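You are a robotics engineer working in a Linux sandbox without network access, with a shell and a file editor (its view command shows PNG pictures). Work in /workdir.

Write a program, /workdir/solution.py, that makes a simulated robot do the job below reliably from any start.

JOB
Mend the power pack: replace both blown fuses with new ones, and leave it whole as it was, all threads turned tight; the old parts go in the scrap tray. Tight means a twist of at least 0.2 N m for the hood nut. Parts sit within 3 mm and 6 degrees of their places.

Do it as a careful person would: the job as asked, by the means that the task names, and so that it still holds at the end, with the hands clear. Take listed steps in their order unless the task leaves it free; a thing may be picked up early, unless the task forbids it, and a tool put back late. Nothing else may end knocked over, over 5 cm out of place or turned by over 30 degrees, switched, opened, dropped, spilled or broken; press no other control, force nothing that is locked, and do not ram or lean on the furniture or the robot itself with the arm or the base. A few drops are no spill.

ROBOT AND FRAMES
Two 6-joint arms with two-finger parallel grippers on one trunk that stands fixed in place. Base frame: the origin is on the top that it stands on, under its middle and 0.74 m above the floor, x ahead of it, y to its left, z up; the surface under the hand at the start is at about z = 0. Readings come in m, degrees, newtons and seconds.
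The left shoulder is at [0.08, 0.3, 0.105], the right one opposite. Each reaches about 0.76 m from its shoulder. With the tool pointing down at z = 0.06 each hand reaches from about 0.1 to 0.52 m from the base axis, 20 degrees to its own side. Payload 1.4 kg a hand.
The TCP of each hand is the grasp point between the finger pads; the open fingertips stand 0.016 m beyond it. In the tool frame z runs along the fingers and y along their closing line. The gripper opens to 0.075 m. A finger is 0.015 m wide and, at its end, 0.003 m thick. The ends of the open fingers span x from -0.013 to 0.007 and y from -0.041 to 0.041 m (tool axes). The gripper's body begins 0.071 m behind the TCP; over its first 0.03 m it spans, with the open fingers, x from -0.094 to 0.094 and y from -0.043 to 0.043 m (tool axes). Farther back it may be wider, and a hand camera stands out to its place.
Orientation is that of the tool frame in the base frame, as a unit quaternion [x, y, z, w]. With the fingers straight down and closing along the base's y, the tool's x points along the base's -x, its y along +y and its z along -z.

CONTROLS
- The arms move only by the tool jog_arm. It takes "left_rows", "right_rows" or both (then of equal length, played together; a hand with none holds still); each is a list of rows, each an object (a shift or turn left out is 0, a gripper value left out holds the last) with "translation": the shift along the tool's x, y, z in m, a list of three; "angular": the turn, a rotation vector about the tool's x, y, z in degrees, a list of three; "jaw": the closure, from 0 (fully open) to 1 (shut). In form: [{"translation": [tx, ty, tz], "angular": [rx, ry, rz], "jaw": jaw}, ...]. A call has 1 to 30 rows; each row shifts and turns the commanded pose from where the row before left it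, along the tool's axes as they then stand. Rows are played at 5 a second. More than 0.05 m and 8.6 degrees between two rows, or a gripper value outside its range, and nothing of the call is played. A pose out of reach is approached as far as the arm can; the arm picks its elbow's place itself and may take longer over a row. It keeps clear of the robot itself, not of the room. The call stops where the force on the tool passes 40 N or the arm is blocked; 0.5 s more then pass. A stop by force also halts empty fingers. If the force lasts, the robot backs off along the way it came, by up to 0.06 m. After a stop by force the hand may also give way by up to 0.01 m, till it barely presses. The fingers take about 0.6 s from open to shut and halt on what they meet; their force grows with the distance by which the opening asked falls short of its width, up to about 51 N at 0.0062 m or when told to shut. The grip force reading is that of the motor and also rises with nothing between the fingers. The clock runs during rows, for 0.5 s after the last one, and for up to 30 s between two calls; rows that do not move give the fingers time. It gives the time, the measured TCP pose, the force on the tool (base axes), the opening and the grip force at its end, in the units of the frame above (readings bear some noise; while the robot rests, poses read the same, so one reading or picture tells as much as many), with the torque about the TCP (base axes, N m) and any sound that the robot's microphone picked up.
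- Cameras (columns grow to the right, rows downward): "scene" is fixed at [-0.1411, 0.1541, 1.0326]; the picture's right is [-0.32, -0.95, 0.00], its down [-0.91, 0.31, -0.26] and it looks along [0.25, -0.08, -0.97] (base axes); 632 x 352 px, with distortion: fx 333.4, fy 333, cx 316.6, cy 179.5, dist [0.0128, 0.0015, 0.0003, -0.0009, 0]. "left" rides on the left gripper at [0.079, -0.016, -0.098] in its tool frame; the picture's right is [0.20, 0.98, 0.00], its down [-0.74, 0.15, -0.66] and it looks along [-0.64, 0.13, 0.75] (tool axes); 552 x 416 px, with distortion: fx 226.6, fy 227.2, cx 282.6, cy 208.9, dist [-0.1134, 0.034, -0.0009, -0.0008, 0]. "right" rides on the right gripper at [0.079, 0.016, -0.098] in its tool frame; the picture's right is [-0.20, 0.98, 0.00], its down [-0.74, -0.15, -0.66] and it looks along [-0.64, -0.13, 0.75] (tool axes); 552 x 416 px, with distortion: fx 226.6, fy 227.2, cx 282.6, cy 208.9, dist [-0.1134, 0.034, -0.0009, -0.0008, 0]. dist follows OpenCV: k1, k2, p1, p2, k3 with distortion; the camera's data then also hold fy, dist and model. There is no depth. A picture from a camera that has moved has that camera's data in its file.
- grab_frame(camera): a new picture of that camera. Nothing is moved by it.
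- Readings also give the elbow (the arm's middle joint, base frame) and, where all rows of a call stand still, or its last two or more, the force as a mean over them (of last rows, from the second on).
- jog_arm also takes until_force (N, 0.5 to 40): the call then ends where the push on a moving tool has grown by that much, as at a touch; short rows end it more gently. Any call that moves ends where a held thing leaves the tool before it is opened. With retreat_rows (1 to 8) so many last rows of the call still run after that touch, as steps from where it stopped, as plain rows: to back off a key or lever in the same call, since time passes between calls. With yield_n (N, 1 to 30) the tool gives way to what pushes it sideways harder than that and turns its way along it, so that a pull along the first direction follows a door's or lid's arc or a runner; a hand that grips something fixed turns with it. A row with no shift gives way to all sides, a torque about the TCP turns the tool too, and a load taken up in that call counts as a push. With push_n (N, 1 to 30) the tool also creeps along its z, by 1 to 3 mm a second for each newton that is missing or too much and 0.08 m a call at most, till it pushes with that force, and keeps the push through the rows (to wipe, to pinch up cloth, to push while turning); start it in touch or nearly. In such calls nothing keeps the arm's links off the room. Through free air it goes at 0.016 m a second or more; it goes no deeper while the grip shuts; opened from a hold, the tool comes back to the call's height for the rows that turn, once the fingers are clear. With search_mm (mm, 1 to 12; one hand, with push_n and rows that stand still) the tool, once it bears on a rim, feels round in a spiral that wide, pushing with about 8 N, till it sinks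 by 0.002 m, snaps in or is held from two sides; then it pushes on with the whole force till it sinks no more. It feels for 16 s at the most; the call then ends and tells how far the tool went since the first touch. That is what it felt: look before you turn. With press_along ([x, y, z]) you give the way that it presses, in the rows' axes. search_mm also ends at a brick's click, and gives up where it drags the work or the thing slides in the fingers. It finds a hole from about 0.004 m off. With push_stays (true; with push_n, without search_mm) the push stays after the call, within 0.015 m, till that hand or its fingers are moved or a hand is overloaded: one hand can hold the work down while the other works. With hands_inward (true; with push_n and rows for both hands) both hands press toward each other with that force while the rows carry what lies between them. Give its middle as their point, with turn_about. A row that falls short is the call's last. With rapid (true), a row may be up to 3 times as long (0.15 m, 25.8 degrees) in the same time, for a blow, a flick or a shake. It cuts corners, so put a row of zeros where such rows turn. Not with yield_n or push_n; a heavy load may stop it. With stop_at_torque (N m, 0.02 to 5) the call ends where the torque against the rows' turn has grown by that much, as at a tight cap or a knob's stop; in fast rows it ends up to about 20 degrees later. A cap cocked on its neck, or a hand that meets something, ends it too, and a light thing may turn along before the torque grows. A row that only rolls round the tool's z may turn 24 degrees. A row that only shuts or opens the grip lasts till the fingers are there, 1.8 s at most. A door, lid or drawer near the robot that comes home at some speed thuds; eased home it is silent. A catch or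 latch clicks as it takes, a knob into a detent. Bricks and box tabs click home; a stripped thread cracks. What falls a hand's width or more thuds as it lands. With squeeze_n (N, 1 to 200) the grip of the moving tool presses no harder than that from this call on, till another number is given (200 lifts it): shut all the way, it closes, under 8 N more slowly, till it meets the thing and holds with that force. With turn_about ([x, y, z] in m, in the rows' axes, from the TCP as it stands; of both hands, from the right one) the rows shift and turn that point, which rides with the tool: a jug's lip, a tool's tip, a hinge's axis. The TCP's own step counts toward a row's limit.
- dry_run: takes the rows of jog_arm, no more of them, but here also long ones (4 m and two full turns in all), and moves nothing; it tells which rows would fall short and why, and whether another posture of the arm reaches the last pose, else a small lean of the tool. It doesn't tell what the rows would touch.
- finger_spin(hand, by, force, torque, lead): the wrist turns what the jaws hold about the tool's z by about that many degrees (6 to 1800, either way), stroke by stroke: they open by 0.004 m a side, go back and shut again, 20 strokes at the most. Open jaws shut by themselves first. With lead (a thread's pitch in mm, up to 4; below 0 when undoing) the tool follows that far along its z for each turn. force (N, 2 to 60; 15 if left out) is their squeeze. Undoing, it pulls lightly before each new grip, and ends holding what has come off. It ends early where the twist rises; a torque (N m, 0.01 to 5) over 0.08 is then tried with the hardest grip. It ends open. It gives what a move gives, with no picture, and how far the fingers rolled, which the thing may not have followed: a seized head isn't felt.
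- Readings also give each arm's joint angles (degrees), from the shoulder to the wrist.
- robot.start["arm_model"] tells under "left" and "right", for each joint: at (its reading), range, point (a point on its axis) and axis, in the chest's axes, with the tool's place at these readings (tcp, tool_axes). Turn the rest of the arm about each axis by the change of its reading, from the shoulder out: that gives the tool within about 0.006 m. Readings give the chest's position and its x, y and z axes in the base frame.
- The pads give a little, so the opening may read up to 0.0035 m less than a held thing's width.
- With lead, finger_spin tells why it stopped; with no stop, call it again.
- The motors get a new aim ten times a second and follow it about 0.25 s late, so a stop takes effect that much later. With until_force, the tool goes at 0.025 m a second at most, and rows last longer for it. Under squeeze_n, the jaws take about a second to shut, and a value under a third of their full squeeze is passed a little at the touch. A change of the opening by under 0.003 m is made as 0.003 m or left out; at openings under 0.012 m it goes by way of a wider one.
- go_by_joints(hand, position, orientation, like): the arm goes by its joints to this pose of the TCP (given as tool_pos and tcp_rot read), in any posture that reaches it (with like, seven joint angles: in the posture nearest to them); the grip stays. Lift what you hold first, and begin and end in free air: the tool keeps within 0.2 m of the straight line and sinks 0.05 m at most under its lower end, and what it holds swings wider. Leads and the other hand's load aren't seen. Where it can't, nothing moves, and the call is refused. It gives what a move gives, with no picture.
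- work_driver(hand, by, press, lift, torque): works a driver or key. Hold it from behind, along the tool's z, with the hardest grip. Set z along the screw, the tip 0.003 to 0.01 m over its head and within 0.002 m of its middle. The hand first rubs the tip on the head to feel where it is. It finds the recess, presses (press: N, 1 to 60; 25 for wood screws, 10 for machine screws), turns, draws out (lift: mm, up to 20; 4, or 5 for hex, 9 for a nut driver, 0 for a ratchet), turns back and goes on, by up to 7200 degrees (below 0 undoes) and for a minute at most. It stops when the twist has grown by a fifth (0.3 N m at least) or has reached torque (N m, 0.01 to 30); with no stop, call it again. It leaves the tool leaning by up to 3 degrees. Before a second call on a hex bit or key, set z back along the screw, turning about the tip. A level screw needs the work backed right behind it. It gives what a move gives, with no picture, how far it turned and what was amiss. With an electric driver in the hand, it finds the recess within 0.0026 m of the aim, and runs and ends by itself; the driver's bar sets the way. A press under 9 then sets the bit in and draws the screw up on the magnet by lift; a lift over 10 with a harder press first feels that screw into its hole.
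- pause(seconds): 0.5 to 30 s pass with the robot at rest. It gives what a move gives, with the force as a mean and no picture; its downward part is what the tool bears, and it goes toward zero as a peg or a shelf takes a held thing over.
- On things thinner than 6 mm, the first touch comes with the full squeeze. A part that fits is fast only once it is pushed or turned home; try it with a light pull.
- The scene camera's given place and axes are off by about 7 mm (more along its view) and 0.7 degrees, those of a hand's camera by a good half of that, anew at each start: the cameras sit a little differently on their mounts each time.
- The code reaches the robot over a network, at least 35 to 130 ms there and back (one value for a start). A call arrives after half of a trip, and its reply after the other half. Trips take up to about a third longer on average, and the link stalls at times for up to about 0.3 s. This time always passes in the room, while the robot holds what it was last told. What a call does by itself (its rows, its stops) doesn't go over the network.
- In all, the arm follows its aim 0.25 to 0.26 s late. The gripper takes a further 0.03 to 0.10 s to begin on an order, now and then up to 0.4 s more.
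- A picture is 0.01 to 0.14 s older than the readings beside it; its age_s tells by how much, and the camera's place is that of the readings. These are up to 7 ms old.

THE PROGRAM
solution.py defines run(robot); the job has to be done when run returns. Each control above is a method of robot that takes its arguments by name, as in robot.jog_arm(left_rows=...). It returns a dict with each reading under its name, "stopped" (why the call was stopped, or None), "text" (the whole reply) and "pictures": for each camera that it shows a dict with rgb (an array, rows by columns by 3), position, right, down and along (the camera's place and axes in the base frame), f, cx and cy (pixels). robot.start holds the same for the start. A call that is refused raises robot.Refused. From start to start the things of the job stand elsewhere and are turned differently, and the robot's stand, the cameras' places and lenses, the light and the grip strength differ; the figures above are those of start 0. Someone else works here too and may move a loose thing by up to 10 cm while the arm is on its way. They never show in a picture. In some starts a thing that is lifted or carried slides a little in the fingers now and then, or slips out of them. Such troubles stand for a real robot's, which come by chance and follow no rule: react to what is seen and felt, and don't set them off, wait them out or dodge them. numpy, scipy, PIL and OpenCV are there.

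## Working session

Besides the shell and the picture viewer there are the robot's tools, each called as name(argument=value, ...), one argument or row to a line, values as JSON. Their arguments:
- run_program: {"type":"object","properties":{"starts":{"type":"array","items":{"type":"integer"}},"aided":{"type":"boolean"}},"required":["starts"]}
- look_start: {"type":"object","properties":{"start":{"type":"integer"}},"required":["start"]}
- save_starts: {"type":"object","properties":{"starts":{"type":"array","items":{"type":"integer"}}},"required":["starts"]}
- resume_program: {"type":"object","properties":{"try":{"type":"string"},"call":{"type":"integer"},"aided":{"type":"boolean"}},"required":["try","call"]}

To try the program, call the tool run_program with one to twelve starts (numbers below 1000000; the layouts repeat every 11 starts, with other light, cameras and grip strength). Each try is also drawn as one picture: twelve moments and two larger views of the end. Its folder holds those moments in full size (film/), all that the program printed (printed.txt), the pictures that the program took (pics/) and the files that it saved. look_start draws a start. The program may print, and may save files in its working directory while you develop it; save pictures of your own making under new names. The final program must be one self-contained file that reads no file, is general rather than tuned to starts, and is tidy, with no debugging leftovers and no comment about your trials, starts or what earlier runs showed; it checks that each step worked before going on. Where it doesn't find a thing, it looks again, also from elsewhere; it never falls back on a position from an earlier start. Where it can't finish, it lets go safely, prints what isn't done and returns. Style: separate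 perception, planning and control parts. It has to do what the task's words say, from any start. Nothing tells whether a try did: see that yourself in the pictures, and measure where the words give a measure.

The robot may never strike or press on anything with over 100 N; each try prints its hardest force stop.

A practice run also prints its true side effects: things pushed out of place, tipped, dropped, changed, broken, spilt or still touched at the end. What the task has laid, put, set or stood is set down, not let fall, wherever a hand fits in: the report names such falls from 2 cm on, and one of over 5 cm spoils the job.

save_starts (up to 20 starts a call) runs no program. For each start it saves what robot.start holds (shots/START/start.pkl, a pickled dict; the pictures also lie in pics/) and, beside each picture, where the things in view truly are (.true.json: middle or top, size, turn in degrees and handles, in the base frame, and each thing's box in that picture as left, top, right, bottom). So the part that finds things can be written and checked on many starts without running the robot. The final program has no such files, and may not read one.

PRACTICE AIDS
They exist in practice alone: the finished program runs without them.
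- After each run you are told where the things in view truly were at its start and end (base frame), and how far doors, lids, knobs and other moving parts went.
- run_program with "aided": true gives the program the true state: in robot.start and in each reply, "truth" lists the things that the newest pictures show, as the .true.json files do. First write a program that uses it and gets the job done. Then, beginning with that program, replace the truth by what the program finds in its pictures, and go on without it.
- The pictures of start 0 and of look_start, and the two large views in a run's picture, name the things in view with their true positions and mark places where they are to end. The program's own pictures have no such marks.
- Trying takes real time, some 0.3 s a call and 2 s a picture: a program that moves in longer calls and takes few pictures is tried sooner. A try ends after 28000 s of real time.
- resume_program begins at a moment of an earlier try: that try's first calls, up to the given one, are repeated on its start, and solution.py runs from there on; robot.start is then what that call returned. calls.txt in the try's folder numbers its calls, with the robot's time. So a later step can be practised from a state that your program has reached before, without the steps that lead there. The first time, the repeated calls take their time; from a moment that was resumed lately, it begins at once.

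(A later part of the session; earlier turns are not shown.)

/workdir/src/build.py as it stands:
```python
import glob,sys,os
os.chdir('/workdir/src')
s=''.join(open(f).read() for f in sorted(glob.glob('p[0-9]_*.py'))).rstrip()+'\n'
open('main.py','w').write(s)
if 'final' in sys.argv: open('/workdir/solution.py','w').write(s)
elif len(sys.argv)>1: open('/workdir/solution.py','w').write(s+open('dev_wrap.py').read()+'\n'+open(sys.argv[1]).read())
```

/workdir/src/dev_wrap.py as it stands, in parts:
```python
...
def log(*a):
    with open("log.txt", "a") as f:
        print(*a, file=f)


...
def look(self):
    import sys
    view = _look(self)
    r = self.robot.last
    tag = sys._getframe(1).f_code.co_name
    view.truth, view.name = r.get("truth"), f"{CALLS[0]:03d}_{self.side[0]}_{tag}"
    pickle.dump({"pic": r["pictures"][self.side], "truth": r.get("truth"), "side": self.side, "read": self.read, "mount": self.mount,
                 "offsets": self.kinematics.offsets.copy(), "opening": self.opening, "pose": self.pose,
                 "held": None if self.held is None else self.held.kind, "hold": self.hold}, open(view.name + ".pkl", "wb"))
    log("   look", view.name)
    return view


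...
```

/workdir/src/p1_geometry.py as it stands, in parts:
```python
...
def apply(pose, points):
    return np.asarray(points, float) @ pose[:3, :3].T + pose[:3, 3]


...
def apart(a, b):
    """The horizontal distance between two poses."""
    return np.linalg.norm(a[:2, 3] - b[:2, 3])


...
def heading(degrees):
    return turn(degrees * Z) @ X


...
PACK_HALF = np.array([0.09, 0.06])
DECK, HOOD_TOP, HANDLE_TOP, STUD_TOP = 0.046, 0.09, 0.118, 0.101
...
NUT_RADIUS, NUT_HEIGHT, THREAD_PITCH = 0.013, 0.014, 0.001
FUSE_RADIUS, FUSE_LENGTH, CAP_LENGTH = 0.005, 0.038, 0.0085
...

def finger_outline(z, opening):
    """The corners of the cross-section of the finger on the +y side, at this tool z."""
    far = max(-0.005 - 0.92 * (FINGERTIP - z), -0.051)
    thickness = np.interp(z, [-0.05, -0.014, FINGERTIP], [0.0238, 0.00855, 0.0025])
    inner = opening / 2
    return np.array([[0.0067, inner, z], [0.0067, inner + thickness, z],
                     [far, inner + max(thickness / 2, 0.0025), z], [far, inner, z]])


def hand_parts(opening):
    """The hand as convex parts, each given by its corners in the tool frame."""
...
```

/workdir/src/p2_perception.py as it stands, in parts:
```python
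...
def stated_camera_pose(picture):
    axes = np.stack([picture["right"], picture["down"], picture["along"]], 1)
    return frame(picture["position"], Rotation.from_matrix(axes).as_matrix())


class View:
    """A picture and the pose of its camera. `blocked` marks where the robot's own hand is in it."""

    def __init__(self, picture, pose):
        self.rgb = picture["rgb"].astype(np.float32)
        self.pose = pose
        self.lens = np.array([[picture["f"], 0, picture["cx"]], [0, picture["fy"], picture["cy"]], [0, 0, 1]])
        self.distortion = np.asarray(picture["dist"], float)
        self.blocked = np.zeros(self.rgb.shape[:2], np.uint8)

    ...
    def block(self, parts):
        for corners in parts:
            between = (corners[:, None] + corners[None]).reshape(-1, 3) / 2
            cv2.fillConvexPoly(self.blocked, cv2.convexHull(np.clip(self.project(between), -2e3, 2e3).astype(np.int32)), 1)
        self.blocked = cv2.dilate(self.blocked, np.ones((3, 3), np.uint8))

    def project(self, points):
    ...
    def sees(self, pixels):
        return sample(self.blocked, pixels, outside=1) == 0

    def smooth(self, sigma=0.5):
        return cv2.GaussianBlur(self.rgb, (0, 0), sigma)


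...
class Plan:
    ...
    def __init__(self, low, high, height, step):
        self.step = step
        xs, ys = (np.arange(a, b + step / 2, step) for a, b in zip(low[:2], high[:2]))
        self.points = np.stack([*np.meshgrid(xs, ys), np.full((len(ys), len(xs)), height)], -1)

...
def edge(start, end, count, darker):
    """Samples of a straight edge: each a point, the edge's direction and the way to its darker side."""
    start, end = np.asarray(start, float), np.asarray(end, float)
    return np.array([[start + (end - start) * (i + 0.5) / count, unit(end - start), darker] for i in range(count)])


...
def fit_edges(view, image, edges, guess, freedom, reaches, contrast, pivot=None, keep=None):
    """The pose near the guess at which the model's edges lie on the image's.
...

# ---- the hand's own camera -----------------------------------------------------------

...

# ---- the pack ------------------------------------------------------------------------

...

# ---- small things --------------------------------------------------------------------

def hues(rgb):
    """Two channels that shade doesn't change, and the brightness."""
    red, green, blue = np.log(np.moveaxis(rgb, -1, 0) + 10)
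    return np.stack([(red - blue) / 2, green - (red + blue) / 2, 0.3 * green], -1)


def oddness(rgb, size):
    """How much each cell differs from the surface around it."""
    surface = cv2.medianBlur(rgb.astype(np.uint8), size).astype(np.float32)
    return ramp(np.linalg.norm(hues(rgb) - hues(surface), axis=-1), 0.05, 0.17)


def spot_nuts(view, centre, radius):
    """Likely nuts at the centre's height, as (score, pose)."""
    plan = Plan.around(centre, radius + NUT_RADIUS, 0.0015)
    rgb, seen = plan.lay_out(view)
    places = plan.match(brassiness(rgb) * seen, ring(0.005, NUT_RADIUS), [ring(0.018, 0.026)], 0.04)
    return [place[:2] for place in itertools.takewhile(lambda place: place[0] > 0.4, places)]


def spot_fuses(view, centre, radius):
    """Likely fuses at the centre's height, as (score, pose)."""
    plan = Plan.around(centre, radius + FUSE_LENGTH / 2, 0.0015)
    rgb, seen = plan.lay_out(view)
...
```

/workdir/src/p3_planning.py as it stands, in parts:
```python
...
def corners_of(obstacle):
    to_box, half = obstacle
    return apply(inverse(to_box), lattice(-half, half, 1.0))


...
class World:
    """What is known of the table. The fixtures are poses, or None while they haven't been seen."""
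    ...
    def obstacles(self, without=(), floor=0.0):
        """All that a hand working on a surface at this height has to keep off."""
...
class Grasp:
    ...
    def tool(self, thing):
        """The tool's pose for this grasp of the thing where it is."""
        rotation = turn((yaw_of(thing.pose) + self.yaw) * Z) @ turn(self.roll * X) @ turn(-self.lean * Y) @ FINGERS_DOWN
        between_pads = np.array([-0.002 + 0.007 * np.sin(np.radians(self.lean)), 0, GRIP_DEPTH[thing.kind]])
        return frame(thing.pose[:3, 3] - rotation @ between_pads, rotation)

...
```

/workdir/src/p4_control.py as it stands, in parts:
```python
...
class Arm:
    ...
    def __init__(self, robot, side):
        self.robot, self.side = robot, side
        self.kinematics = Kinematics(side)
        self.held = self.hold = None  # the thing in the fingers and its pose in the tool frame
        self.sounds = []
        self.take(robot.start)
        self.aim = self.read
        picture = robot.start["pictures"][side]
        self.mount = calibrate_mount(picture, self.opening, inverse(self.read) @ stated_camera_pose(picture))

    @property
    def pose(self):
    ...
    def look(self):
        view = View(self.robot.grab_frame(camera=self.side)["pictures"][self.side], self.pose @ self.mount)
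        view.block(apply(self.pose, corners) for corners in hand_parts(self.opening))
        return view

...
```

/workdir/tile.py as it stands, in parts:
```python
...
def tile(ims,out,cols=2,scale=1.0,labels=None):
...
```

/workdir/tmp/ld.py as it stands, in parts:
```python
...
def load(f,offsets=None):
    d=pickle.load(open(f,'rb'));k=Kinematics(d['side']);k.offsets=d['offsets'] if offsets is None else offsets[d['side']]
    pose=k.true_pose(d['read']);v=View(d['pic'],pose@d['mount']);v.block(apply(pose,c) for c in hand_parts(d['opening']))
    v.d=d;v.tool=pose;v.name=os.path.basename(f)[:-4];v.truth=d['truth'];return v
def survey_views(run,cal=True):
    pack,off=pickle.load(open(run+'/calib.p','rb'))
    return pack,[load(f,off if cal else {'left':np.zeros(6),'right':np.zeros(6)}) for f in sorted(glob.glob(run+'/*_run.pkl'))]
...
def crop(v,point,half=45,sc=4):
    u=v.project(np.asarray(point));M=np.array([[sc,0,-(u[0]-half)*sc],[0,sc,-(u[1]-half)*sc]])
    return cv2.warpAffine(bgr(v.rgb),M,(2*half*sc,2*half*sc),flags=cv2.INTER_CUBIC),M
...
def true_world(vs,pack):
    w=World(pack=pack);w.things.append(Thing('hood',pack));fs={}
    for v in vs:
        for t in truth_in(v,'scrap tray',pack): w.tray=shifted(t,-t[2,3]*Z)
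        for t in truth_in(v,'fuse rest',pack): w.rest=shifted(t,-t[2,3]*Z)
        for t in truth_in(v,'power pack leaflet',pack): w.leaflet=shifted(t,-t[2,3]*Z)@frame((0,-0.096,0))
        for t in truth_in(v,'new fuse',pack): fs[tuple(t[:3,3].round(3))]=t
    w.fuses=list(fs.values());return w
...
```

```bash
cd /workdir; python3 - <<'EOF'
p='src/p2_perception.py';s=open(p).read()
s=s.replace('''    def __init__(self, picture, pose):
        self.rgb = picture["rgb"].astype(np.float32)
''','''    def __init__(self, picture, pose, tint=1.0):
        self.rgb = np.minimum(picture["rgb"] / tint, 255).astype(np.float32)
''')
s=s.replace('''`blocked` marks where the robot's own hand is in it."""''','''`blocked` marks where something known hides the view."""''')
s=s.replace('''# ---- the pack ---''','''def camera_tint(picture, opening, mount):
    """The camera's colour cast, from how the grey hand looks in its picture."""
    view = View(picture, mount)
    view.block(hand_parts(opening))
    hand = view.rgb[cv2.erode(view.blocked, np.ones((15, 15), np.uint8)) > 0]
    low, high = np.percentile(hand.sum(1), (20, 85))
    grey = hand[(hand.sum(1) > low) & (hand.sum(1) < high)].mean(0)
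    return grey / grey.max()


# ---- the pack ---''')
s=s.replace('''# ---- the hand's own camera''','''def hues(rgb):
    """Two channels that shade doesn't change, and the brightness."""
    red, green, blue = np.log(np.moveaxis(rgb, -1, 0) + 10)
    return np.stack([(red - blue) / 2, green - (red + blue) / 2, 0.3 * green], -1)


def outline(view, corners, pose):
    """Edge samples around a convex shape, as the view sees it at this pose."""
    pixels = view.project(apply(pose, corners))
    hull = cv2.convexHull(pixels.astype(np.float32), returnPoints=False).ravel()
    return np.concatenate([edge(corners[a], corners[b], 1 + int(np.linalg.norm(pixels[a] - pixels[b]) / 2), corners.mean(0) - corners[a])
                           for a, b in zip(hull, np.roll(hull, 1))])


def fit_shape(view, shapes, guess, freedom, reaches=(4, 3, 2, 1.5)):
    """The pose at which convex shapes fill their outlines, and the share of the visible outlines that bears it out."""
    edges = np.concatenate([outline(view, corners, guess) for corners in shapes])
    pose, misses = fit_edges(view, hues(view.smooth()), edges, guess, freedom, reaches, 0.025)
    visible = view.sees(view.project(apply(pose, edges[:, 0])))
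    return pose, (misses < 0.8).sum() / max(visible.sum(), 0.5 * len(edges))


# ---- the hand's own camera''')
i=s.index('def hues(rgb)',s.index('# ---- small things'));j=s.index('def oddness')
s=s[:i]+s[j:]
open(p,'w').write(s)
p='src/p1_geometry.py';s=open(p).read()
s=s.replace('''def finger_outline(''','''def cylinder(radius, *heights):
    """Points on level circles about the z axis."""
    return np.array([radius * heading(angle) + height * Z for height in heights for angle in range(0, 360, 12)])


NUT_SHAPE = cylinder(NUT_RADIUS - 0.00015, -NUT_HEIGHT / 2, NUT_HEIGHT / 2)
FUSE_SHAPE = cylinder(FUSE_RADIUS, -FUSE_LENGTH / 2, FUSE_LENGTH / 2)[:, ::-1]


def finger_outline(''')
open(p,'w').write(s)
p='src/p4_control.py';s=open(p).read()
s=s.replace('''stated_camera_pose(picture))
''','''stated_camera_pose(picture))
        self.tint = camera_tint(picture, self.opening, self.mount)
''')
s=s.replace("self.pose @ self.mount)\n        view.block","self.pose @ self.mount, self.tint)\n        view.block")
open(p,'w').write(s)
p='src/dev_wrap.py';s=open(p).read()
s=s.replace('"opening": self.opening,','"opening": self.opening, "tint": self.tint,')
open(p,'w').write(s)
p='tmp/ld.py';s=open(p).read()
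s=s.replace("v=View(d['pic'],pose@d['mount'])","v=View(d['pic'],pose@d['mount'],d['tint'] if 'tint' in d else camera_tint(d['pic'],d['opening'],d['mount']))")
open(p,'w').write(s)
EOF
python3 src/build.py; cat > tmp/t13.py <<'EOF'
from ld import *
ims=[];nm=[]
for i in range(11,22):
    pack,vs=survey_views(f'/workdir/runs/029_start{i}');w=true_world(vs,pack)
    good={k:[] for k in range(len(w.fuses))};bad=[];t=time.time()
    for v in vs:
        v.block([corners_of(block(pack,PACK_HALF,0,HOOD_TOP+0.012)),corners_of(World(leaflet=w.leaflet).obstacles()[-1])])
        for sc,p in spot_fuses(v,np.append(v.tool[:2,3],0.005),0.2):
            q,sh=fit_shape(v,[FUSE_SHAPE],p,[.004,.004,.002,.01,.01,10])
            d=[apart(p,f) for f in w.fuses];k=int(np.argmin(d))
            if d[k]<0.02: good[k].append('%.2f/%.2f'%(sc,sh))
            else:
                bad.append('%.2f/%.2f'%(sc,sh))
                if sh>0.45: ims.append(crop(v,p[:3,3],25,3)[0]);nm.append(f'{i} %.2f/%.2f'%(sc,sh))
    print(i,'%.1fs'%(time.time()-t),*[' '.join(g) for g in good.values()],'BAD '+' '.join(bad),sep='\n    ')
tile(ims[:60],'/workdir/tmp/a.png',10,1.0,nm)
EOF
cd tmp; python3 t13.py
```

```text
11
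    10.8s
    0.86/0.99 0.61/0.98 0.77/0.87
    0.97/0.80 0.98/1.00 0.97/1.00 0.94/1.00 0.96/0.96
    BAD 0.67/0.47 0.65/0.15 0.64/0.88 0.59/0.27 0.57/0.60 0.49/0.34 0.43/0.35 0.70/0.20 0.63/0.47 0.62/0.50 0.60/0.58 0.57/0.35 0.57/0.78 0.57/0.89 0.56/0.84 0.55/0.34 0.52/0.87 0.52/0.77 0.51/0.31 0.51/0.39 0.49/0.36 0.47/0.53 0.47/0.42 0.45/0.35 0.45/0.34 0.44/0.33 0.43/0.87 0.43/0.07 0.43/0.20 0.41/0.85 0.41/0.64 0.62/0.26 0.59/0.70 0.57/0.32 0.57/0.43 0.55/0.41 0.55/0.40 0.55/0.62 0.51/0.17 0.50/0.65 0.50/0.66 0.49/0.59 0.46/0.63 0.44/0.18 0.43/0.21 0.42/0.54 0.42/0.58 0.42/0.17 0.41/0.31 0.60/0.60 0.59/0.13 0.57/0.07 0.56/0.56 0.55/0.77 0.51/0.48 0.50/0.15 0.49/0.78 0.48/0.32 0.48/0.48 0.46/0.79 0.45/0.40 0.45/0.36 0.45/0.65 0.44/0.50 0.43/0.43 0.42/0.66 0.42/0.80 0.42/0.58 0.41/0.79 0.41/0.72 0.66/0.82 0.59/0.28 0.52/0.42 0.52/0.63 0.51/0.79 0.51/0.38 0.50/0.18 0.49/0.19 0.48/0.66 0.48/0.46 0.46/0.75 0.44/0.22 0.43/0.37 0.43/0.46 0.42/0.59 0.41/0.31 0.40/0.45 0.40/0.47 0.52/0.23 0.46/0.35 0.46/0.13 0.43/0.21 0.43/0.39 0.43/0.32 0.43/0.23 0.41/0.46 0.41/0.11 0.53/0.29 0.50/0.32 0.48/0.29 0.48/0.25 0.46/0.20 0.46/0.72 0.45/0.29 0.44/0.92 0.42/0.21 0.42/0.27 0.56/0.25 0.54/0.38 0.52/0.26 0.52/0.43 0.48/0.81 0.47/0.78 0.42/0.85 0.57/0.23 0.65/0.46 0.46/0.43 0.60/0.39 0.52/0.41 0.50/0.36 0.48/0.13 0.46/0.19 0.46/0.28 0.44/0.18 0.41/0.33 0.53/0.28 0.48/0.33 0.48/0.33 0.47/0.27 0.44/0.40 0.41/0.61 0.55/0.23 0.52/0.57 0.51/0.23 0.49/0.46 0.45/0.39 0.44/0.23 0.44/0.58 0.43/0.50 0.43/0.12 0.42/0.52 0.42/0.19 0.40/0.35 0.40/0.42 0.62/0.39 0.53/0.18 0.52/0.13 0.43/0.42 0.42/0.57 0.42/0.51 0.66/0.21 0.53/0.51 0.48/0.43 0.42/0.66 0.41/0.27 0.58/0.12 0.49/0.12 0.49/0.34 0.42/0.23 0.41/0.15
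12
    10.3s
    0.48/0.83 0.64/0.89
    0.59/0.55 0.99/0.80 0.98/0.94 0.95/0.92 1.00/0.96 0.59/1.00 0.58/0.96
    BAD 0.69/0.47 0.68/0.14 0.66/0.27 0.60/0.60 0.50/0.35 0.48/0.33 0.45/0.09 0.42/0.32 0.71/0.26 0.65/0.50 0.65/0.59 0.62/0.58 0.53/0.68 0.52/0.18 0.52/0.43 0.52/0.26 0.50/0.24 0.50/0.84 0.49/0.75 0.49/0.76 0.49/0.35 0.48/0.36 0.48/0.24 0.48/0.46 0.44/0.74 0.43/0.24 0.42/0.81 0.42/0.92 0.41/0.15 0.40/0.65 0.40/0.79 0.61/0.29 0.60/0.65 0.60/0.38 0.57/0.57 0.56/0.40 0.54/0.24 0.54/0.76 0.52/0.19 0.52/0.77 0.51/0.23 0.51/0.27 0.50/0.23 0.49/0.48 0.48/0.26 0.47/0.52 0.47/0.81 0.46/0.29 0.46/0.50 0.42/0.27 0.42/0.40 0.41/0.41 0.41/0.62 0.61/0.62 0.60/0.14 0.60/0.13 0.54/0.47 0.54/0.32 0.53/0.51 0.53/0.23 0.52/0.68 0.51/0.87 0.51/0.25 0.51/0.78 0.49/0.33 0.47/0.74 0.46/0.62 0.46/0.41 0.44/0.29 0.44/0.45 0.44/0.79 0.42/0.45 0.41/0.82 0.62/0.30 0.58/0.39 0.52/0.85 0.52/0.82 0.51/0.51 0.48/0.57 0.47/0.80 0.47/0.57 0.47/0.40 0.45/0.77 0.43/0.50 0.43/0.38 0.43/0.60 0.42/0.40 0.41/0.50 0.41/0.20 0.40/0.11 0.40/0.76 0.40/0.37 0.64/0.51 0.57/0.36 0.56/0.49 0.54/0.17 0.53/0.16 0.52/0.29 0.45/0.40 0.43/0.26 0.43/0.07 0.43/0.28 0.51/0.62 0.51/0.51 0.49/0.27 0.49/0.92 0.49/0.29 0.49/0.49 0.47/0.51 0.47/0.31 0.46/0.81 0.46/0.26 0.41/0.34 0.61/0.25 0.48/0.08 0.47/0.90 0.46/0.73 0.43/0.74 0.42/0.79 0.57/0.18 0.44/0.17 0.65/0.41 0.58/0.40 0.56/0.31 0.56/0.36 0.52/0.31 0.47/0.15 0.47/0.18 0.47/0.54 0.46/0.26 0.45/0.37 0.45/0.48 0.41/0.39 0.58/0.23 0.57/0.29 0.51/0.18 0.46/0.49 0.43/0.45 0.42/0.35 0.40/0.35 0.62/0.47 0.60/0.48 0.59/0.30 0.57/0.41 0.51/0.23 0.50/0.20 0.48/0.49 0.48/0.50 0.46/0.29 0.45/0.53 0.43/0.33 0.42/0.20 0.42/0.70 0.41/0.67 0.51/0.15 0.49/0.10 0.45/0.62 0.44/0.54 0.41/0.48 0.41/0.54 0.56/0.53 0.48/0.27 0.45/0.29 0.56/0.24 0.51/0.36 0.43/0.14
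13
    11.3s
    0.73/0.92 0.69/1.00 0.69/0.92 0.42/0.32 0.70/0.79 0.93/0.91 0.85/1.00
    0.69/0.74 0.97/0.95 0.42/0.21 0.97/1.00 0.43/0.50 0.97/0.95 0.42/0.56 0.99/1.00 0.43/0.58
    BAD 0.70/0.50 0.67/0.81 0.65/0.14 0.62/0.29 0.60/0.80 0.59/0.61 0.51/0.83 0.50/0.33 0.48/0.69 0.46/0.45 0.45/0.35 0.42/0.33 0.41/0.15 0.69/0.21 0.66/0.30 0.65/0.45 0.65/0.39 0.61/0.32 0.61/0.50 0.60/0.62 0.56/0.24 0.55/0.27 0.53/0.87 0.53/0.79 0.51/0.79 0.51/0.68 0.50/0.83 0.50/0.37 0.49/0.82 0.48/0.30 0.45/0.77 0.43/0.70 0.40/0.83 0.64/0.37 0.59/0.19 0.57/0.89 0.55/0.42 0.55/0.24 0.54/0.24 0.54/0.59 0.53/0.52 0.53/0.43 0.52/0.62 0.52/0.58 0.51/0.77 0.51/0.18 0.50/0.69 0.49/0.71 0.49/0.50 0.49/0.78 0.45/0.56 0.45/0.36 0.45/0.60 0.44/0.12 0.44/0.52 0.44/0.77 0.42/0.41 0.42/0.54 0.42/0.47 0.41/0.38 0.41/0.25 0.41/0.37 0.63/0.12 0.63/0.57 0.59/0.50 0.58/0.47 0.57/0.50 0.56/0.17 0.55/0.12 0.51/0.70 0.51/0.52 0.51/0.69 0.51/0.81 0.50/0.70 0.50/0.84 0.50/0.47 0.49/0.61 0.49/0.83 0.48/0.41 0.48/0.17 0.48/0.86 0.47/0.67 0.46/0.85 0.44/0.74 0.43/0.35 0.43/0.31 0.43/0.23 0.42/0.33 0.42/0.31 0.41/0.43 0.40/0.60 0.54/0.65 0.52/0.44 0.52/0.46 0.52/0.22 0.50/0.47 0.49/0.31 0.49/0.47 0.49/0.82 0.48/0.53 0.48/0.56 0.48/0.41 0.46/0.46 0.46/0.26 0.45/0.83 0.45/0.62 0.43/0.25 0.43/0.52 0.42/0.50 0.41/0.69 0.41/0.32 0.59/0.53 0.57/0.34 0.53/0.66 0.52/0.49 0.50/0.25 0.48/0.52 0.45/0.09 0.41/0.35 0.41/0.09 0.41/0.77 0.40/0.47 0.50/0.28 0.49/0.92 0.47/0.40 0.45/0.38 0.45/0.79 0.45/0.78 0.43/0.26 0.42/0.62 0.41/0.25 0.41/0.26 0.61/0.13 0.52/0.23 0.51/0.72 0.49/0.81 0.49/0.80 0.47/0.25 0.46/0.97 0.44/0.14 0.44/0.53 0.41/0.16 0.57/0.27 0.40/0.20 0.62/0.49 0.61/0.12 0.56/0.38 0.50/0.15 0.50/0.16 0.47/0.39 0.47/0.20 0.42/0.41 0.62/0.68 0.58/0.32 0.52/0.55 0.48/0.28 0.48/0.35 0.43/0.30 0.42/0.23 0.65/0.46 0.52/0.64 0.48/0.67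 0.48/0.13 0.47/0.22 0.46/0.29 0.41/0.60 0.41/0.51 0.41/0.52 0.55/0.43 0.51/0.15 0.51/0.44 0.49/0.16 0.46/0.47 0.44/0.24 0.42/0.62 0.63/0.43 0.54/0.39 0.50/0.65 0.49/0.46 0.45/0.50 0.44/0.25 0.56/0.21 0.55/0.17 0.50/0.34 0.47/0.10 0.44/0.35 0.41/0.15
14
    12.0s
    0.64/0.68 0.49/0.29 0.99/0.98 0.42/0.39 0.99/1.00 0.99/0.89 0.42/0.43 0.40/0.39 1.00/0.92 0.43/0.38 0.99/0.87 0.42/0.46 0.41/0.35
    0.98/1.00 0.58/0.79 0.50/0.84
    BAD 0.67/0.46 0.67/0.89 0.67/0.16 0.60/0.34 0.58/0.61 0.50/0.80 0.47/0.36 0.46/0.33 0.71/0.26 0.65/0.44 0.63/0.61 0.62/0.59 0.57/0.77 0.57/0.21 0.56/0.89 0.55/0.30 0.55/0.82 0.54/0.76 0.53/0.27 0.52/0.27 0.51/0.35 0.51/0.77 0.51/0.16 0.49/0.52 0.49/0.39 0.45/0.35 0.45/0.55 0.45/0.20 0.44/0.77 0.43/0.75 0.42/0.54 0.62/0.27 0.61/0.16 0.61/0.43 0.58/0.78 0.58/0.69 0.56/0.46 0.55/0.68 0.53/0.22 0.50/0.47 0.50/0.61 0.49/0.54 0.49/0.40 0.47/0.62 0.46/0.71 0.46/0.22 0.46/0.09 0.43/0.65 0.43/0.60 0.42/0.20 0.42/0.43 0.41/0.43 0.41/0.41 0.40/0.79 0.40/0.33 0.62/0.64 0.60/0.14 0.60/0.13 0.59/0.36 0.57/0.13 0.54/0.37 0.53/0.48 0.52/0.17 0.52/0.86 0.50/0.72 0.49/0.47 0.48/0.78 0.48/0.27 0.48/0.54 0.46/0.45 0.45/0.74 0.45/0.76 0.45/0.12 0.45/0.84 0.44/0.12 0.44/0.72 0.43/0.57 0.41/0.50 0.41/0.32 0.56/0.76 0.54/0.13 0.54/0.28 0.52/0.44 0.52/0.47 0.50/0.11 0.50/0.19 0.49/0.28 0.49/0.45 0.48/0.81 0.48/0.75 0.46/0.84 0.46/0.42 0.46/0.51 0.46/0.44 0.45/0.37 0.45/0.44 0.44/0.35 0.44/0.34 0.43/0.71 0.43/0.14 0.55/0.13 0.54/0.52 0.52/0.32 0.52/0.49 0.52/0.09 0.49/0.75 0.48/0.44 0.48/0.24 0.42/0.41 0.54/0.19 0.51/0.29 0.51/0.27 0.47/0.92 0.47/0.71 0.47/0.44 0.46/0.80 0.46/0.66 0.45/0.79 0.45/0.23 0.44/0.28 0.42/0.47 0.62/0.18 0.58/0.26 0.50/0.52 0.49/0.75 0.46/0.17 0.45/0.18 0.44/0.78 0.42/0.72 0.56/0.22 0.60/0.46 0.68/0.36 0.60/0.34 0.54/0.60 0.51/0.56 0.47/0.17 0.46/0.35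 0.45/0.40 0.45/0.28 0.45/0.57 0.41/0.71 0.40/0.41 0.57/0.45 0.49/0.33 0.48/0.44 0.46/0.26 0.45/0.35 0.41/0.29 0.60/0.34 0.59/0.51 0.53/0.51 0.48/0.17 0.46/0.28 0.45/0.40 0.45/0.13 0.44/0.52 0.43/0.18 0.42/0.29 0.42/0.47 0.41/0.41 0.65/0.29 0.52/0.37 0.50/0.14 0.47/0.15 0.46/0.77 0.44/0.52 0.44/0.17 0.43/0.29 0.41/0.44 0.55/0.34 0.49/0.42 0.48/0.42 0.43/0.40 0.43/0.67 0.41/0.41 0.40/0.30 0.60/0.54 0.51/0.19 0.48/0.23 0.46/0.21 0.43/0.15
15
    10.9s
    0.53/0.62 0.71/0.80 0.94/0.95 0.74/0.98 0.68/0.95
    0.87/0.90 0.92/0.93 0.96/0.84 0.70/0.93 0.69/0.98
    BAD 0.68/0.40 0.67/0.16 0.66/0.34 0.59/0.56 0.50/0.35 0.49/0.41 0.49/0.34 0.44/0.32 0.41/0.38 0.40/0.59 0.70/0.19 0.64/0.50 0.60/0.58 0.58/0.49 0.57/0.32 0.54/0.22 0.53/0.15 0.53/0.44 0.53/0.79 0.52/0.76 0.52/0.54 0.51/0.31 0.50/0.23 0.49/0.31 0.46/0.36 0.46/0.35 0.43/0.48 0.42/0.63 0.41/0.22 0.41/0.66 0.41/0.49 0.41/0.35 0.61/0.75 0.60/0.33 0.60/0.64 0.60/0.77 0.59/0.20 0.58/0.29 0.56/0.26 0.55/0.42 0.53/0.50 0.51/0.38 0.50/0.68 0.46/0.33 0.45/0.50 0.45/0.47 0.44/0.14 0.43/0.50 0.41/0.29 0.40/0.24 0.61/0.60 0.61/0.63 0.60/0.28 0.56/0.21 0.56/0.22 0.55/0.59 0.54/0.18 0.50/0.36 0.49/0.41 0.48/0.28 0.47/0.44 0.47/0.40 0.46/0.70 0.46/0.26 0.46/0.19 0.45/0.71 0.45/0.78 0.44/0.78 0.44/0.14 0.42/0.36 0.42/0.26 0.41/0.22 0.40/0.23 0.40/0.35 0.59/0.53 0.53/0.41 0.52/0.89 0.51/0.59 0.51/0.46 0.50/0.14 0.49/0.23 0.48/0.79 0.48/0.50 0.47/0.76 0.46/0.80 0.45/0.54 0.44/0.72 0.44/0.43 0.43/0.69 0.42/0.69 0.40/0.20 0.40/0.30 0.40/0.78 0.49/0.48 0.49/0.48 0.49/0.13 0.48/0.11 0.46/0.23 0.52/0.24 0.50/0.31 0.49/0.54 0.48/0.84 0.46/0.23 0.46/0.32 0.45/0.15 0.44/0.40 0.43/0.33 0.43/0.18 0.42/0.53 0.56/0.22 0.54/0.75 0.53/0.35 0.52/0.17 0.46/0.76 0.46/0.85 0.46/0.30 0.43/0.19 0.42/0.13 0.59/0.29 0.44/0.41 0.43/0.19 0.62/0.39 0.59/0.34 0.55/0.38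 0.50/0.38 0.47/0.16 0.45/0.23 0.43/0.29 0.43/0.23 0.42/0.52 0.42/0.22 0.53/0.38 0.52/0.24 0.51/0.33 0.46/0.42 0.45/0.26 0.44/0.42 0.41/0.70 0.41/0.40 0.53/0.49 0.50/0.33 0.48/0.21 0.45/0.45 0.44/0.46 0.44/0.12 0.44/0.44 0.43/0.37 0.42/0.13 0.40/0.25 0.50/0.12 0.49/0.17 0.49/0.43 0.46/0.35 0.45/0.46 0.44/0.22 0.43/0.50 0.42/0.76 0.41/0.37 0.54/0.42 0.52/0.49 0.49/0.45 0.47/0.42 0.45/0.35 0.50/0.40 0.45/0.14
16
    11.9s
    0.41/0.87 0.90/0.83 0.81/0.94 0.50/0.43 0.80/0.73 0.87/0.96 0.84/0.99 0.93/0.92 0.62/0.66
    0.99/0.96 0.82/0.92 0.43/0.51
    BAD 0.70/0.43 0.68/0.14 0.67/0.81 0.64/0.40 0.60/0.53 0.59/0.57 0.57/0.14 0.55/0.58 0.53/0.81 0.50/0.36 0.49/0.11 0.48/0.09 0.47/0.45 0.40/0.42 0.71/0.20 0.69/0.52 0.62/0.28 0.60/0.58 0.60/0.50 0.58/0.15 0.57/0.43 0.56/0.79 0.56/0.24 0.54/0.31 0.53/0.77 0.53/0.75 0.53/0.35 0.52/0.82 0.49/0.74 0.49/0.73 0.45/0.06 0.44/0.19 0.44/0.32 0.44/0.21 0.42/0.20 0.42/0.57 0.41/0.12 0.40/0.80 0.67/0.27 0.59/0.21 0.59/0.38 0.58/0.33 0.56/0.58 0.55/0.35 0.54/0.46 0.54/0.54 0.53/0.50 0.53/0.18 0.52/0.52 0.51/0.68 0.49/0.38 0.48/0.60 0.46/0.25 0.46/0.53 0.46/0.35 0.45/0.47 0.45/0.69 0.45/0.38 0.45/0.33 0.44/0.76 0.43/0.23 0.43/0.15 0.42/0.33 0.69/0.12 0.66/0.43 0.62/0.51 0.61/0.13 0.61/0.62 0.59/0.77 0.58/0.67 0.57/0.22 0.54/0.38 0.52/0.74 0.51/0.26 0.50/0.13 0.49/0.48 0.49/0.87 0.48/0.29 0.47/0.39 0.47/0.76 0.47/0.75 0.46/0.28 0.46/0.33 0.45/0.76 0.44/0.42 0.44/0.48 0.44/0.25 0.43/0.51 0.42/0.43 0.41/0.60 0.40/0.42 0.40/0.62 0.40/0.42 0.70/0.72 0.67/0.70 0.53/0.28 0.51/0.75 0.47/0.21 0.47/0.48 0.46/0.16 0.46/0.50 0.45/0.75 0.44/0.57 0.44/0.41 0.43/0.49 0.43/0.76 0.43/0.50 0.42/0.44 0.41/0.17 0.60/0.54 0.57/0.25 0.51/0.46 0.51/0.49 0.50/0.19 0.49/0.18 0.46/0.15 0.43/0.50 0.42/0.10 0.57/0.90 0.51/0.80 0.51/0.29 0.50/0.31 0.50/0.50 0.49/0.33 0.47/0.19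 0.47/0.82 0.46/0.29 0.45/0.33 0.43/0.18 0.42/0.50 0.42/0.45 0.40/0.21 0.59/0.22 0.55/0.14 0.55/0.54 0.47/0.20 0.47/0.36 0.46/0.53 0.45/0.79 0.43/0.85 0.41/0.80 0.58/0.16 0.44/0.19 0.57/0.46 0.48/0.36 0.53/0.48 0.52/0.38 0.51/0.39 0.50/0.23 0.49/0.21 0.48/0.45 0.48/0.41 0.46/0.54 0.42/0.45 0.41/0.45 0.41/0.43 0.40/0.39 0.40/0.50 0.63/0.51 0.59/0.36 0.53/0.23 0.52/0.27 0.49/0.48 0.49/0.26 0.47/0.43 0.45/0.59 0.44/0.37 0.41/0.72 0.56/0.59 0.55/0.70 0.52/0.48 0.51/0.33 0.50/0.19 0.50/0.18 0.41/0.65 0.41/0.69 0.41/0.62 0.53/0.54 0.53/0.41 0.51/0.12 0.50/0.15 0.44/0.72 0.42/0.20 0.41/0.48 0.49/0.40 0.47/0.38 0.44/0.48 0.43/0.48 0.42/0.31 0.42/0.52 0.42/0.50 0.41/0.48 0.50/0.67 0.48/0.26 0.45/0.43 0.43/0.52 0.42/0.19 0.41/0.29
17
    10.8s
    0.94/0.88 0.82/0.88
    0.98/1.00 0.41/0.45 0.99/0.95 0.97/0.92 0.98/0.89 0.67/1.00 0.41/0.41
    BAD 0.71/0.43 0.65/0.32 0.61/0.17 0.58/0.60 0.58/0.29 0.47/0.33 0.43/0.32 0.68/0.24 0.66/0.65 0.59/0.38 0.59/0.59 0.56/0.21 0.53/0.85 0.52/0.81 0.51/0.56 0.51/0.77 0.51/0.49 0.49/0.47 0.49/0.38 0.48/0.75 0.48/0.80 0.48/0.82 0.46/0.33 0.44/0.47 0.43/0.76 0.43/0.40 0.41/0.49 0.64/0.34 0.62/0.25 0.60/0.79 0.58/0.79 0.56/0.36 0.55/0.46 0.55/0.30 0.55/0.56 0.52/0.26 0.49/0.74 0.49/0.30 0.47/0.49 0.47/0.17 0.47/0.59 0.45/0.69 0.44/0.43 0.43/0.57 0.63/0.12 0.63/0.58 0.60/0.51 0.58/0.10 0.57/0.34 0.56/0.66 0.53/0.38 0.52/0.72 0.52/0.48 0.52/0.44 0.50/0.72 0.50/0.75 0.49/0.39 0.49/0.30 0.48/0.24 0.47/0.57 0.45/0.70 0.45/0.75 0.43/0.36 0.43/0.68 0.43/0.48 0.43/0.17 0.42/0.13 0.42/0.77 0.41/0.79 0.40/0.36 0.40/0.79 0.57/0.52 0.57/0.50 0.52/0.78 0.50/0.76 0.48/0.23 0.47/0.13 0.47/0.19 0.47/0.76 0.47/0.19 0.46/0.41 0.46/0.56 0.46/0.83 0.45/0.86 0.45/0.58 0.45/0.12 0.44/0.31 0.42/0.76 0.42/0.77 0.42/0.28 0.42/0.49 0.42/0.61 0.41/0.81 0.41/0.08 0.40/0.43 0.53/0.17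 0.50/0.50 0.47/0.09 0.47/0.13 0.45/0.43 0.44/0.32 0.42/0.72 0.41/0.31 0.40/0.43 0.53/0.36 0.49/0.77 0.48/0.34 0.47/0.14 0.47/0.24 0.47/0.77 0.47/0.20 0.46/0.38 0.45/0.53 0.43/0.27 0.54/0.79 0.52/0.12 0.50/0.76 0.50/0.87 0.49/0.26 0.49/0.13 0.45/0.45 0.45/0.52 0.45/0.22 0.43/0.53 0.43/0.48 0.42/0.13 0.58/0.17 0.47/0.21 0.61/0.40 0.59/0.39 0.55/0.41 0.50/0.13 0.49/0.18 0.47/0.39 0.41/0.46 0.40/0.39 0.57/0.48 0.52/0.28 0.46/0.38 0.46/0.29 0.42/0.42 0.41/0.69 0.49/0.15 0.47/0.49 0.44/0.50 0.44/0.32 0.44/0.10 0.43/0.34 0.42/0.38 0.41/0.23 0.40/0.29 0.58/0.39 0.56/0.31 0.52/0.53 0.52/0.18 0.50/0.14 0.47/0.67 0.46/0.49 0.44/0.65 0.51/0.38 0.50/0.61 0.48/0.25 0.44/0.50 0.41/0.42 0.49/0.12 0.47/0.47
18
    12.6s
    0.61/0.79 0.90/0.87 0.97/0.95 0.41/0.62 0.97/1.00 0.97/0.83 0.97/0.91
    0.55/0.85 0.62/0.97 0.55/0.94 0.43/0.45 0.41/0.47 0.40/0.68 0.51/0.79 0.47/0.64
    BAD 0.67/0.70 0.66/0.44 0.66/0.16 0.60/0.27 0.59/0.62 0.55/0.84 0.54/0.84 0.52/0.30 0.50/0.36 0.47/0.17 0.41/0.12 0.70/0.21 0.67/0.34 0.63/0.46 0.62/0.62 0.61/0.36 0.58/0.79 0.57/0.70 0.55/0.75 0.54/0.36 0.53/0.84 0.53/0.78 0.52/0.82 0.52/0.85 0.52/0.41 0.51/0.43 0.50/0.36 0.48/0.31 0.45/0.44 0.45/0.79 0.44/0.70 0.43/0.63 0.42/0.58 0.41/0.75 0.62/0.60 0.60/0.38 0.58/0.55 0.56/0.49 0.55/0.71 0.54/0.09 0.51/0.45 0.51/0.65 0.51/0.24 0.51/0.71 0.50/0.49 0.50/0.67 0.50/0.61 0.49/0.48 0.49/0.78 0.48/0.67 0.48/0.39 0.48/0.50 0.47/0.45 0.47/0.19 0.46/0.80 0.45/0.57 0.44/0.40 0.44/0.63 0.44/0.28 0.44/0.36 0.43/0.48 0.42/0.56 0.40/0.52 0.40/0.64 0.63/0.35 0.62/0.58 0.61/0.15 0.56/0.22 0.51/0.18 0.50/0.76 0.48/0.37 0.48/0.33 0.48/0.39 0.48/0.40 0.47/0.35 0.46/0.24 0.46/0.85 0.46/0.53 0.45/0.46 0.45/0.79 0.45/0.85 0.44/0.83 0.44/0.50 0.43/0.40 0.43/0.48 0.42/0.47 0.40/0.45 0.63/0.70 0.55/0.74 0.54/0.39 0.53/0.44 0.53/0.79 0.51/0.60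 0.51/0.39 0.50/0.33 0.50/0.82 0.50/0.84 0.50/0.44 0.49/0.38 0.49/0.31 0.47/0.65 0.47/0.64 0.46/0.90 0.46/0.77 0.46/0.32 0.45/0.57 0.45/0.52 0.41/0.39 0.40/0.49 0.64/0.68 0.57/0.55 0.55/0.54 0.53/0.09 0.48/0.27 0.47/0.49 0.47/0.09 0.45/0.54 0.44/0.57 0.43/0.22 0.52/0.81 0.51/0.30 0.50/0.82 0.48/0.37 0.47/0.88 0.47/0.53 0.46/0.34 0.44/0.26 0.43/0.50 0.42/0.25 0.41/0.48 0.41/0.28 0.41/0.49 0.60/0.25 0.54/0.32 0.47/0.18 0.46/0.85 0.45/0.83 0.44/0.26 0.44/0.48 0.44/0.83 0.42/0.88 0.41/0.51 0.58/0.23 0.50/0.63 0.73/0.40 0.60/0.33 0.53/0.66 0.50/0.45 0.50/0.24 0.46/0.18 0.46/0.49 0.45/0.38 0.45/0.40 0.41/0.33 0.41/0.19 0.51/0.31 0.51/0.38 0.43/0.35 0.63/0.63 0.50/0.21 0.50/0.19 0.49/0.42 0.45/0.17 0.44/0.43 0.42/0.36 0.42/0.18 0.41/0.43 0.41/0.21 0.41/0.27 0.41/0.27 0.40/0.43 0.59/0.37 0.51/0.11 0.50/0.19 0.44/0.27 0.42/0.19 0.41/0.58 0.41/0.60 0.41/0.33 0.40/0.04 0.45/0.65 0.44/0.42 0.44/0.28 0.42/0.40 0.42/0.35 0.41/0.56 0.41/0.34 0.48/0.48 0.41/0.13
19
    12.3s
    0.99/1.00 1.00/1.00 0.95/0.92 0.97/0.95 0.93/0.96
    1.00/1.00 0.91/0.96
    BAD 0.70/0.40 0.66/0.85 0.65/0.19 0.63/0.36 0.63/0.26 0.58/0.57 0.55/0.56 0.49/0.86 0.48/0.38 0.46/0.31 0.44/0.25 0.70/0.24 0.65/0.48 0.64/0.32 0.62/0.36 0.57/0.32 0.57/0.85 0.57/0.32 0.54/0.75 0.54/0.41 0.53/0.56 0.53/0.34 0.51/0.83 0.50/0.82 0.48/0.80 0.48/0.45 0.46/0.33 0.46/0.69 0.46/0.62 0.45/0.56 0.45/0.26 0.44/0.43 0.43/0.18 0.40/0.66 0.60/0.50 0.60/0.39 0.60/0.41 0.58/0.50 0.57/0.34 0.56/0.48 0.55/0.48 0.53/0.62 0.53/0.56 0.53/0.21 0.53/0.53 0.51/0.60 0.51/0.82 0.51/0.51 0.46/0.34 0.45/0.60 0.44/0.17 0.44/0.55 0.43/0.47 0.43/0.81 0.42/0.58 0.42/0.41 0.42/0.22 0.67/0.14 0.65/0.44 0.62/0.27 0.62/0.62 0.59/0.13 0.57/0.66 0.56/0.22 0.52/0.15 0.50/0.19 0.48/0.87 0.48/0.33 0.47/0.40 0.46/0.77 0.46/0.54 0.45/0.75 0.45/0.36 0.44/0.73 0.44/0.58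 0.43/0.70 0.43/0.77 0.42/0.18 0.42/0.11 0.41/0.73 0.40/0.80 0.61/0.51 0.58/0.80 0.58/0.33 0.56/0.59 0.54/0.23 0.51/0.57 0.51/0.18 0.49/0.66 0.47/0.52 0.45/0.84 0.45/0.36 0.43/0.70 0.43/0.90 0.43/0.45 0.43/0.19 0.43/0.48 0.40/0.47 0.60/0.14 0.58/0.56 0.54/0.48 0.54/0.39 0.49/0.12 0.48/0.30 0.44/0.35 0.44/0.23 0.56/0.34 0.52/0.31 0.52/0.35 0.50/0.63 0.47/0.54 0.47/0.30 0.46/0.24 0.45/0.52 0.44/0.87 0.44/0.29 0.42/0.79 0.41/0.79 0.40/0.28 0.50/0.31 0.50/0.20 0.49/0.13 0.48/0.26 0.48/0.87 0.47/0.35 0.46/0.81 0.43/0.84 0.58/0.13 0.44/0.20 0.58/0.46 0.61/0.33 0.54/0.52 0.48/0.23 0.48/0.41 0.48/0.22 0.47/0.16 0.47/0.30 0.47/0.38 0.46/0.35 0.45/0.30 0.41/0.28 0.63/0.67 0.56/0.21 0.51/0.25 0.49/0.21 0.48/0.54 0.47/0.43 0.46/0.36 0.42/0.56 0.41/0.46 0.41/0.54 0.40/0.40 0.68/0.31 0.68/0.69 0.54/0.67 0.50/0.59 0.49/0.10 0.47/0.32 0.46/0.42 0.45/0.24 0.44/0.43 0.41/0.21 0.41/0.27 0.41/0.21 0.60/0.16 0.49/0.14 0.47/0.13 0.44/0.17 0.41/0.54 0.64/0.38 0.51/0.30 0.50/0.34 0.44/0.23 0.44/0.30 0.44/0.17
20
    12.9s
    1.00/0.99 0.40/0.38 0.92/0.97
    0.99/1.00 0.97/1.00 0.47/0.40
    BAD 0.69/0.54 0.66/0.14 0.66/0.82 0.61/0.49 0.59/0.61 0.54/0.25 0.51/0.38 0.48/0.84 0.42/0.35 0.42/0.18 0.41/0.53 0.41/0.34 0.69/0.24 0.65/0.43 0.65/0.60 0.62/0.58 0.60/0.36 0.57/0.81 0.56/0.31 0.56/0.81 0.55/0.75 0.54/0.86 0.53/0.79 0.52/0.27 0.50/0.61 0.49/0.70 0.47/0.35 0.47/0.67 0.47/0.78 0.47/0.81 0.46/0.77 0.45/0.20 0.45/0.35 0.45/0.39 0.44/0.16 0.43/0.85 0.42/0.19 0.42/0.17 0.60/0.22 0.57/0.56 0.56/0.42 0.56/0.78 0.55/0.34 0.55/0.36 0.55/0.54 0.55/0.48 0.54/0.62 0.53/0.48 0.53/0.21 0.53/0.51 0.52/0.21 0.52/0.22 0.52/0.72 0.50/0.42 0.49/0.18 0.47/0.33 0.47/0.33 0.47/0.24 0.45/0.31 0.44/0.20 0.43/0.56 0.42/0.51 0.41/0.12 0.41/0.52 0.41/0.46 0.67/0.41 0.62/0.21 0.60/0.61 0.57/0.49 0.52/0.70 0.52/0.18 0.51/0.19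 0.51/0.31 0.51/0.80 0.50/0.38 0.50/0.31 0.50/0.85 0.49/0.12 0.48/0.69 0.47/0.65 0.46/0.78 0.45/0.48 0.45/0.70 0.44/0.65 0.43/0.41 0.43/0.27 0.43/0.54 0.42/0.36 0.42/0.39 0.68/0.75 0.66/0.70 0.55/0.19 0.54/0.52 0.53/0.50 0.50/0.51 0.49/0.25 0.49/0.24 0.48/0.89 0.44/0.13 0.44/0.59 0.44/0.59 0.44/0.75 0.44/0.10 0.43/0.81 0.43/0.46 0.42/0.51 0.42/0.35 0.41/0.37 0.41/0.85 0.40/0.77 0.55/0.31 0.54/0.53 0.49/0.49 0.49/0.42 0.47/0.23 0.46/0.75 0.42/0.25 0.42/0.12 0.41/0.07 0.41/0.49 0.55/0.26 0.53/0.43 0.52/0.92 0.51/0.65 0.51/0.30 0.49/0.52 0.49/0.79 0.49/0.89 0.46/0.30 0.46/0.23 0.45/0.30 0.43/0.21 0.43/0.31 0.43/0.41 0.41/0.34 0.60/0.17 0.54/0.20 0.52/0.77 0.52/0.56 0.50/0.45 0.48/0.15 0.46/0.73 0.45/0.79 0.45/0.47 0.45/0.33 0.42/0.26 0.40/0.53 0.58/0.28 0.55/0.75 0.47/0.60 0.43/0.30 0.58/0.44 0.57/0.34 0.51/0.45 0.50/0.23 0.48/0.15 0.44/0.28 0.44/0.25 0.42/0.23 0.41/0.38 0.41/0.30 0.58/0.27 0.56/0.29 0.52/0.39 0.47/0.44 0.42/0.31 0.41/0.40 0.40/0.53 0.59/0.29 0.58/0.50 0.57/0.70 0.48/0.19 0.47/0.20 0.45/0.79 0.44/0.53 0.43/0.50 0.43/0.20 0.51/0.20 0.48/0.18 0.48/0.54 0.46/0.26 0.42/0.54 0.41/0.57 0.41/0.20 0.52/0.33 0.50/0.44 0.48/0.30 0.47/0.27 0.41/0.34 0.51/0.12 0.48/0.15
21
    12.0s
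    0.99/1.00 0.98/0.96 0.94/0.75 0.95/0.88 0.64/1.00 0.97/0.92
    0.99/0.91 1.00/1.00 0.41/0.37 0.96/1.00 0.40/0.42 0.96/1.00 0.43/0.24 0.51/0.43 0.56/0.46 0.41/0.60
    BAD 0.68/0.16 0.67/0.60 0.66/0.83 0.65/0.25 0.60/0.59 0.49/0.34 0.48/0.36 0.45/0.85 0.44/0.46 0.43/0.24 0.42/0.27 0.72/0.24 0.64/0.57 0.61/0.56 0.57/0.33 0.57/0.43 0.56/0.36 0.56/0.77 0.56/0.81 0.53/0.82 0.52/0.35 0.52/0.76 0.52/0.79 0.52/0.80 0.50/0.29 0.50/0.39 0.49/0.32 0.49/0.23 0.45/0.88 0.42/0.83 0.41/0.88 0.41/0.70 0.61/0.09 0.59/0.48 0.59/0.56 0.58/0.20 0.56/0.61 0.56/0.18 0.55/0.38 0.55/0.57 0.55/0.17 0.54/0.37 0.54/0.61 0.53/0.51 0.53/0.13 0.52/0.12 0.51/0.48 0.50/0.21 0.50/0.54 0.49/0.64 0.49/0.55 0.48/0.40 0.48/0.73 0.48/0.07 0.47/0.36 0.45/0.26 0.45/0.41 0.45/0.14 0.43/0.15 0.43/0.49 0.43/0.48 0.43/0.48 0.42/0.38 0.41/0.77 0.41/0.44 0.63/0.18 0.61/0.61 0.56/0.73 0.52/0.40 0.51/0.74 0.50/0.38 0.50/0.47 0.50/0.36 0.50/0.37 0.48/0.43 0.48/0.44 0.47/0.77 0.46/0.36 0.45/0.56 0.45/0.59 0.44/0.38 0.43/0.79 0.43/0.43 0.42/0.45 0.42/0.80 0.42/0.78 0.42/0.82 0.42/0.50 0.41/0.41 0.41/0.58 0.69/0.42 0.68/0.77 0.59/0.22 0.55/0.44 0.52/0.74 0.52/0.81 0.51/0.23 0.51/0.77 0.50/0.35 0.49/0.35 0.49/0.78 0.48/0.66 0.48/0.32 0.48/0.76 0.48/0.51 0.47/0.57 0.46/0.47 0.46/0.28 0.45/0.38 0.45/0.53 0.44/0.43 0.44/0.77 0.44/0.38 0.42/0.21 0.41/0.80 0.41/0.17 0.41/0.51 0.41/0.79 0.55/0.08 0.48/0.33 0.47/0.12 0.46/0.62 0.45/0.17 0.43/0.30 0.42/0.27 0.41/0.24 0.41/0.19 0.56/0.29 0.48/0.32 0.48/0.30 0.46/0.91 0.45/0.62 0.45/0.83 0.45/0.26 0.44/0.34 0.43/0.30 0.41/0.42 0.41/0.77 0.58/0.13 0.59/0.29 0.57/0.23 0.52/0.16 0.51/0.43 0.51/0.16 0.45/0.42 0.44/0.74 0.41/0.17 0.53/0.32 0.46/0.47 0.45/0.50 0.43/0.21 0.42/0.23 0.42/0.52 0.41/0.66 0.51/0.32 0.50/0.16 0.49/0.15 0.52/0.70 0.52/0.59 0.51/0.13 0.45/0.13 0.44/0.38 0.42/0.46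 0.41/0.25 0.53/0.53 0.51/0.40 0.46/0.19 0.45/0.34 0.47/0.12
```

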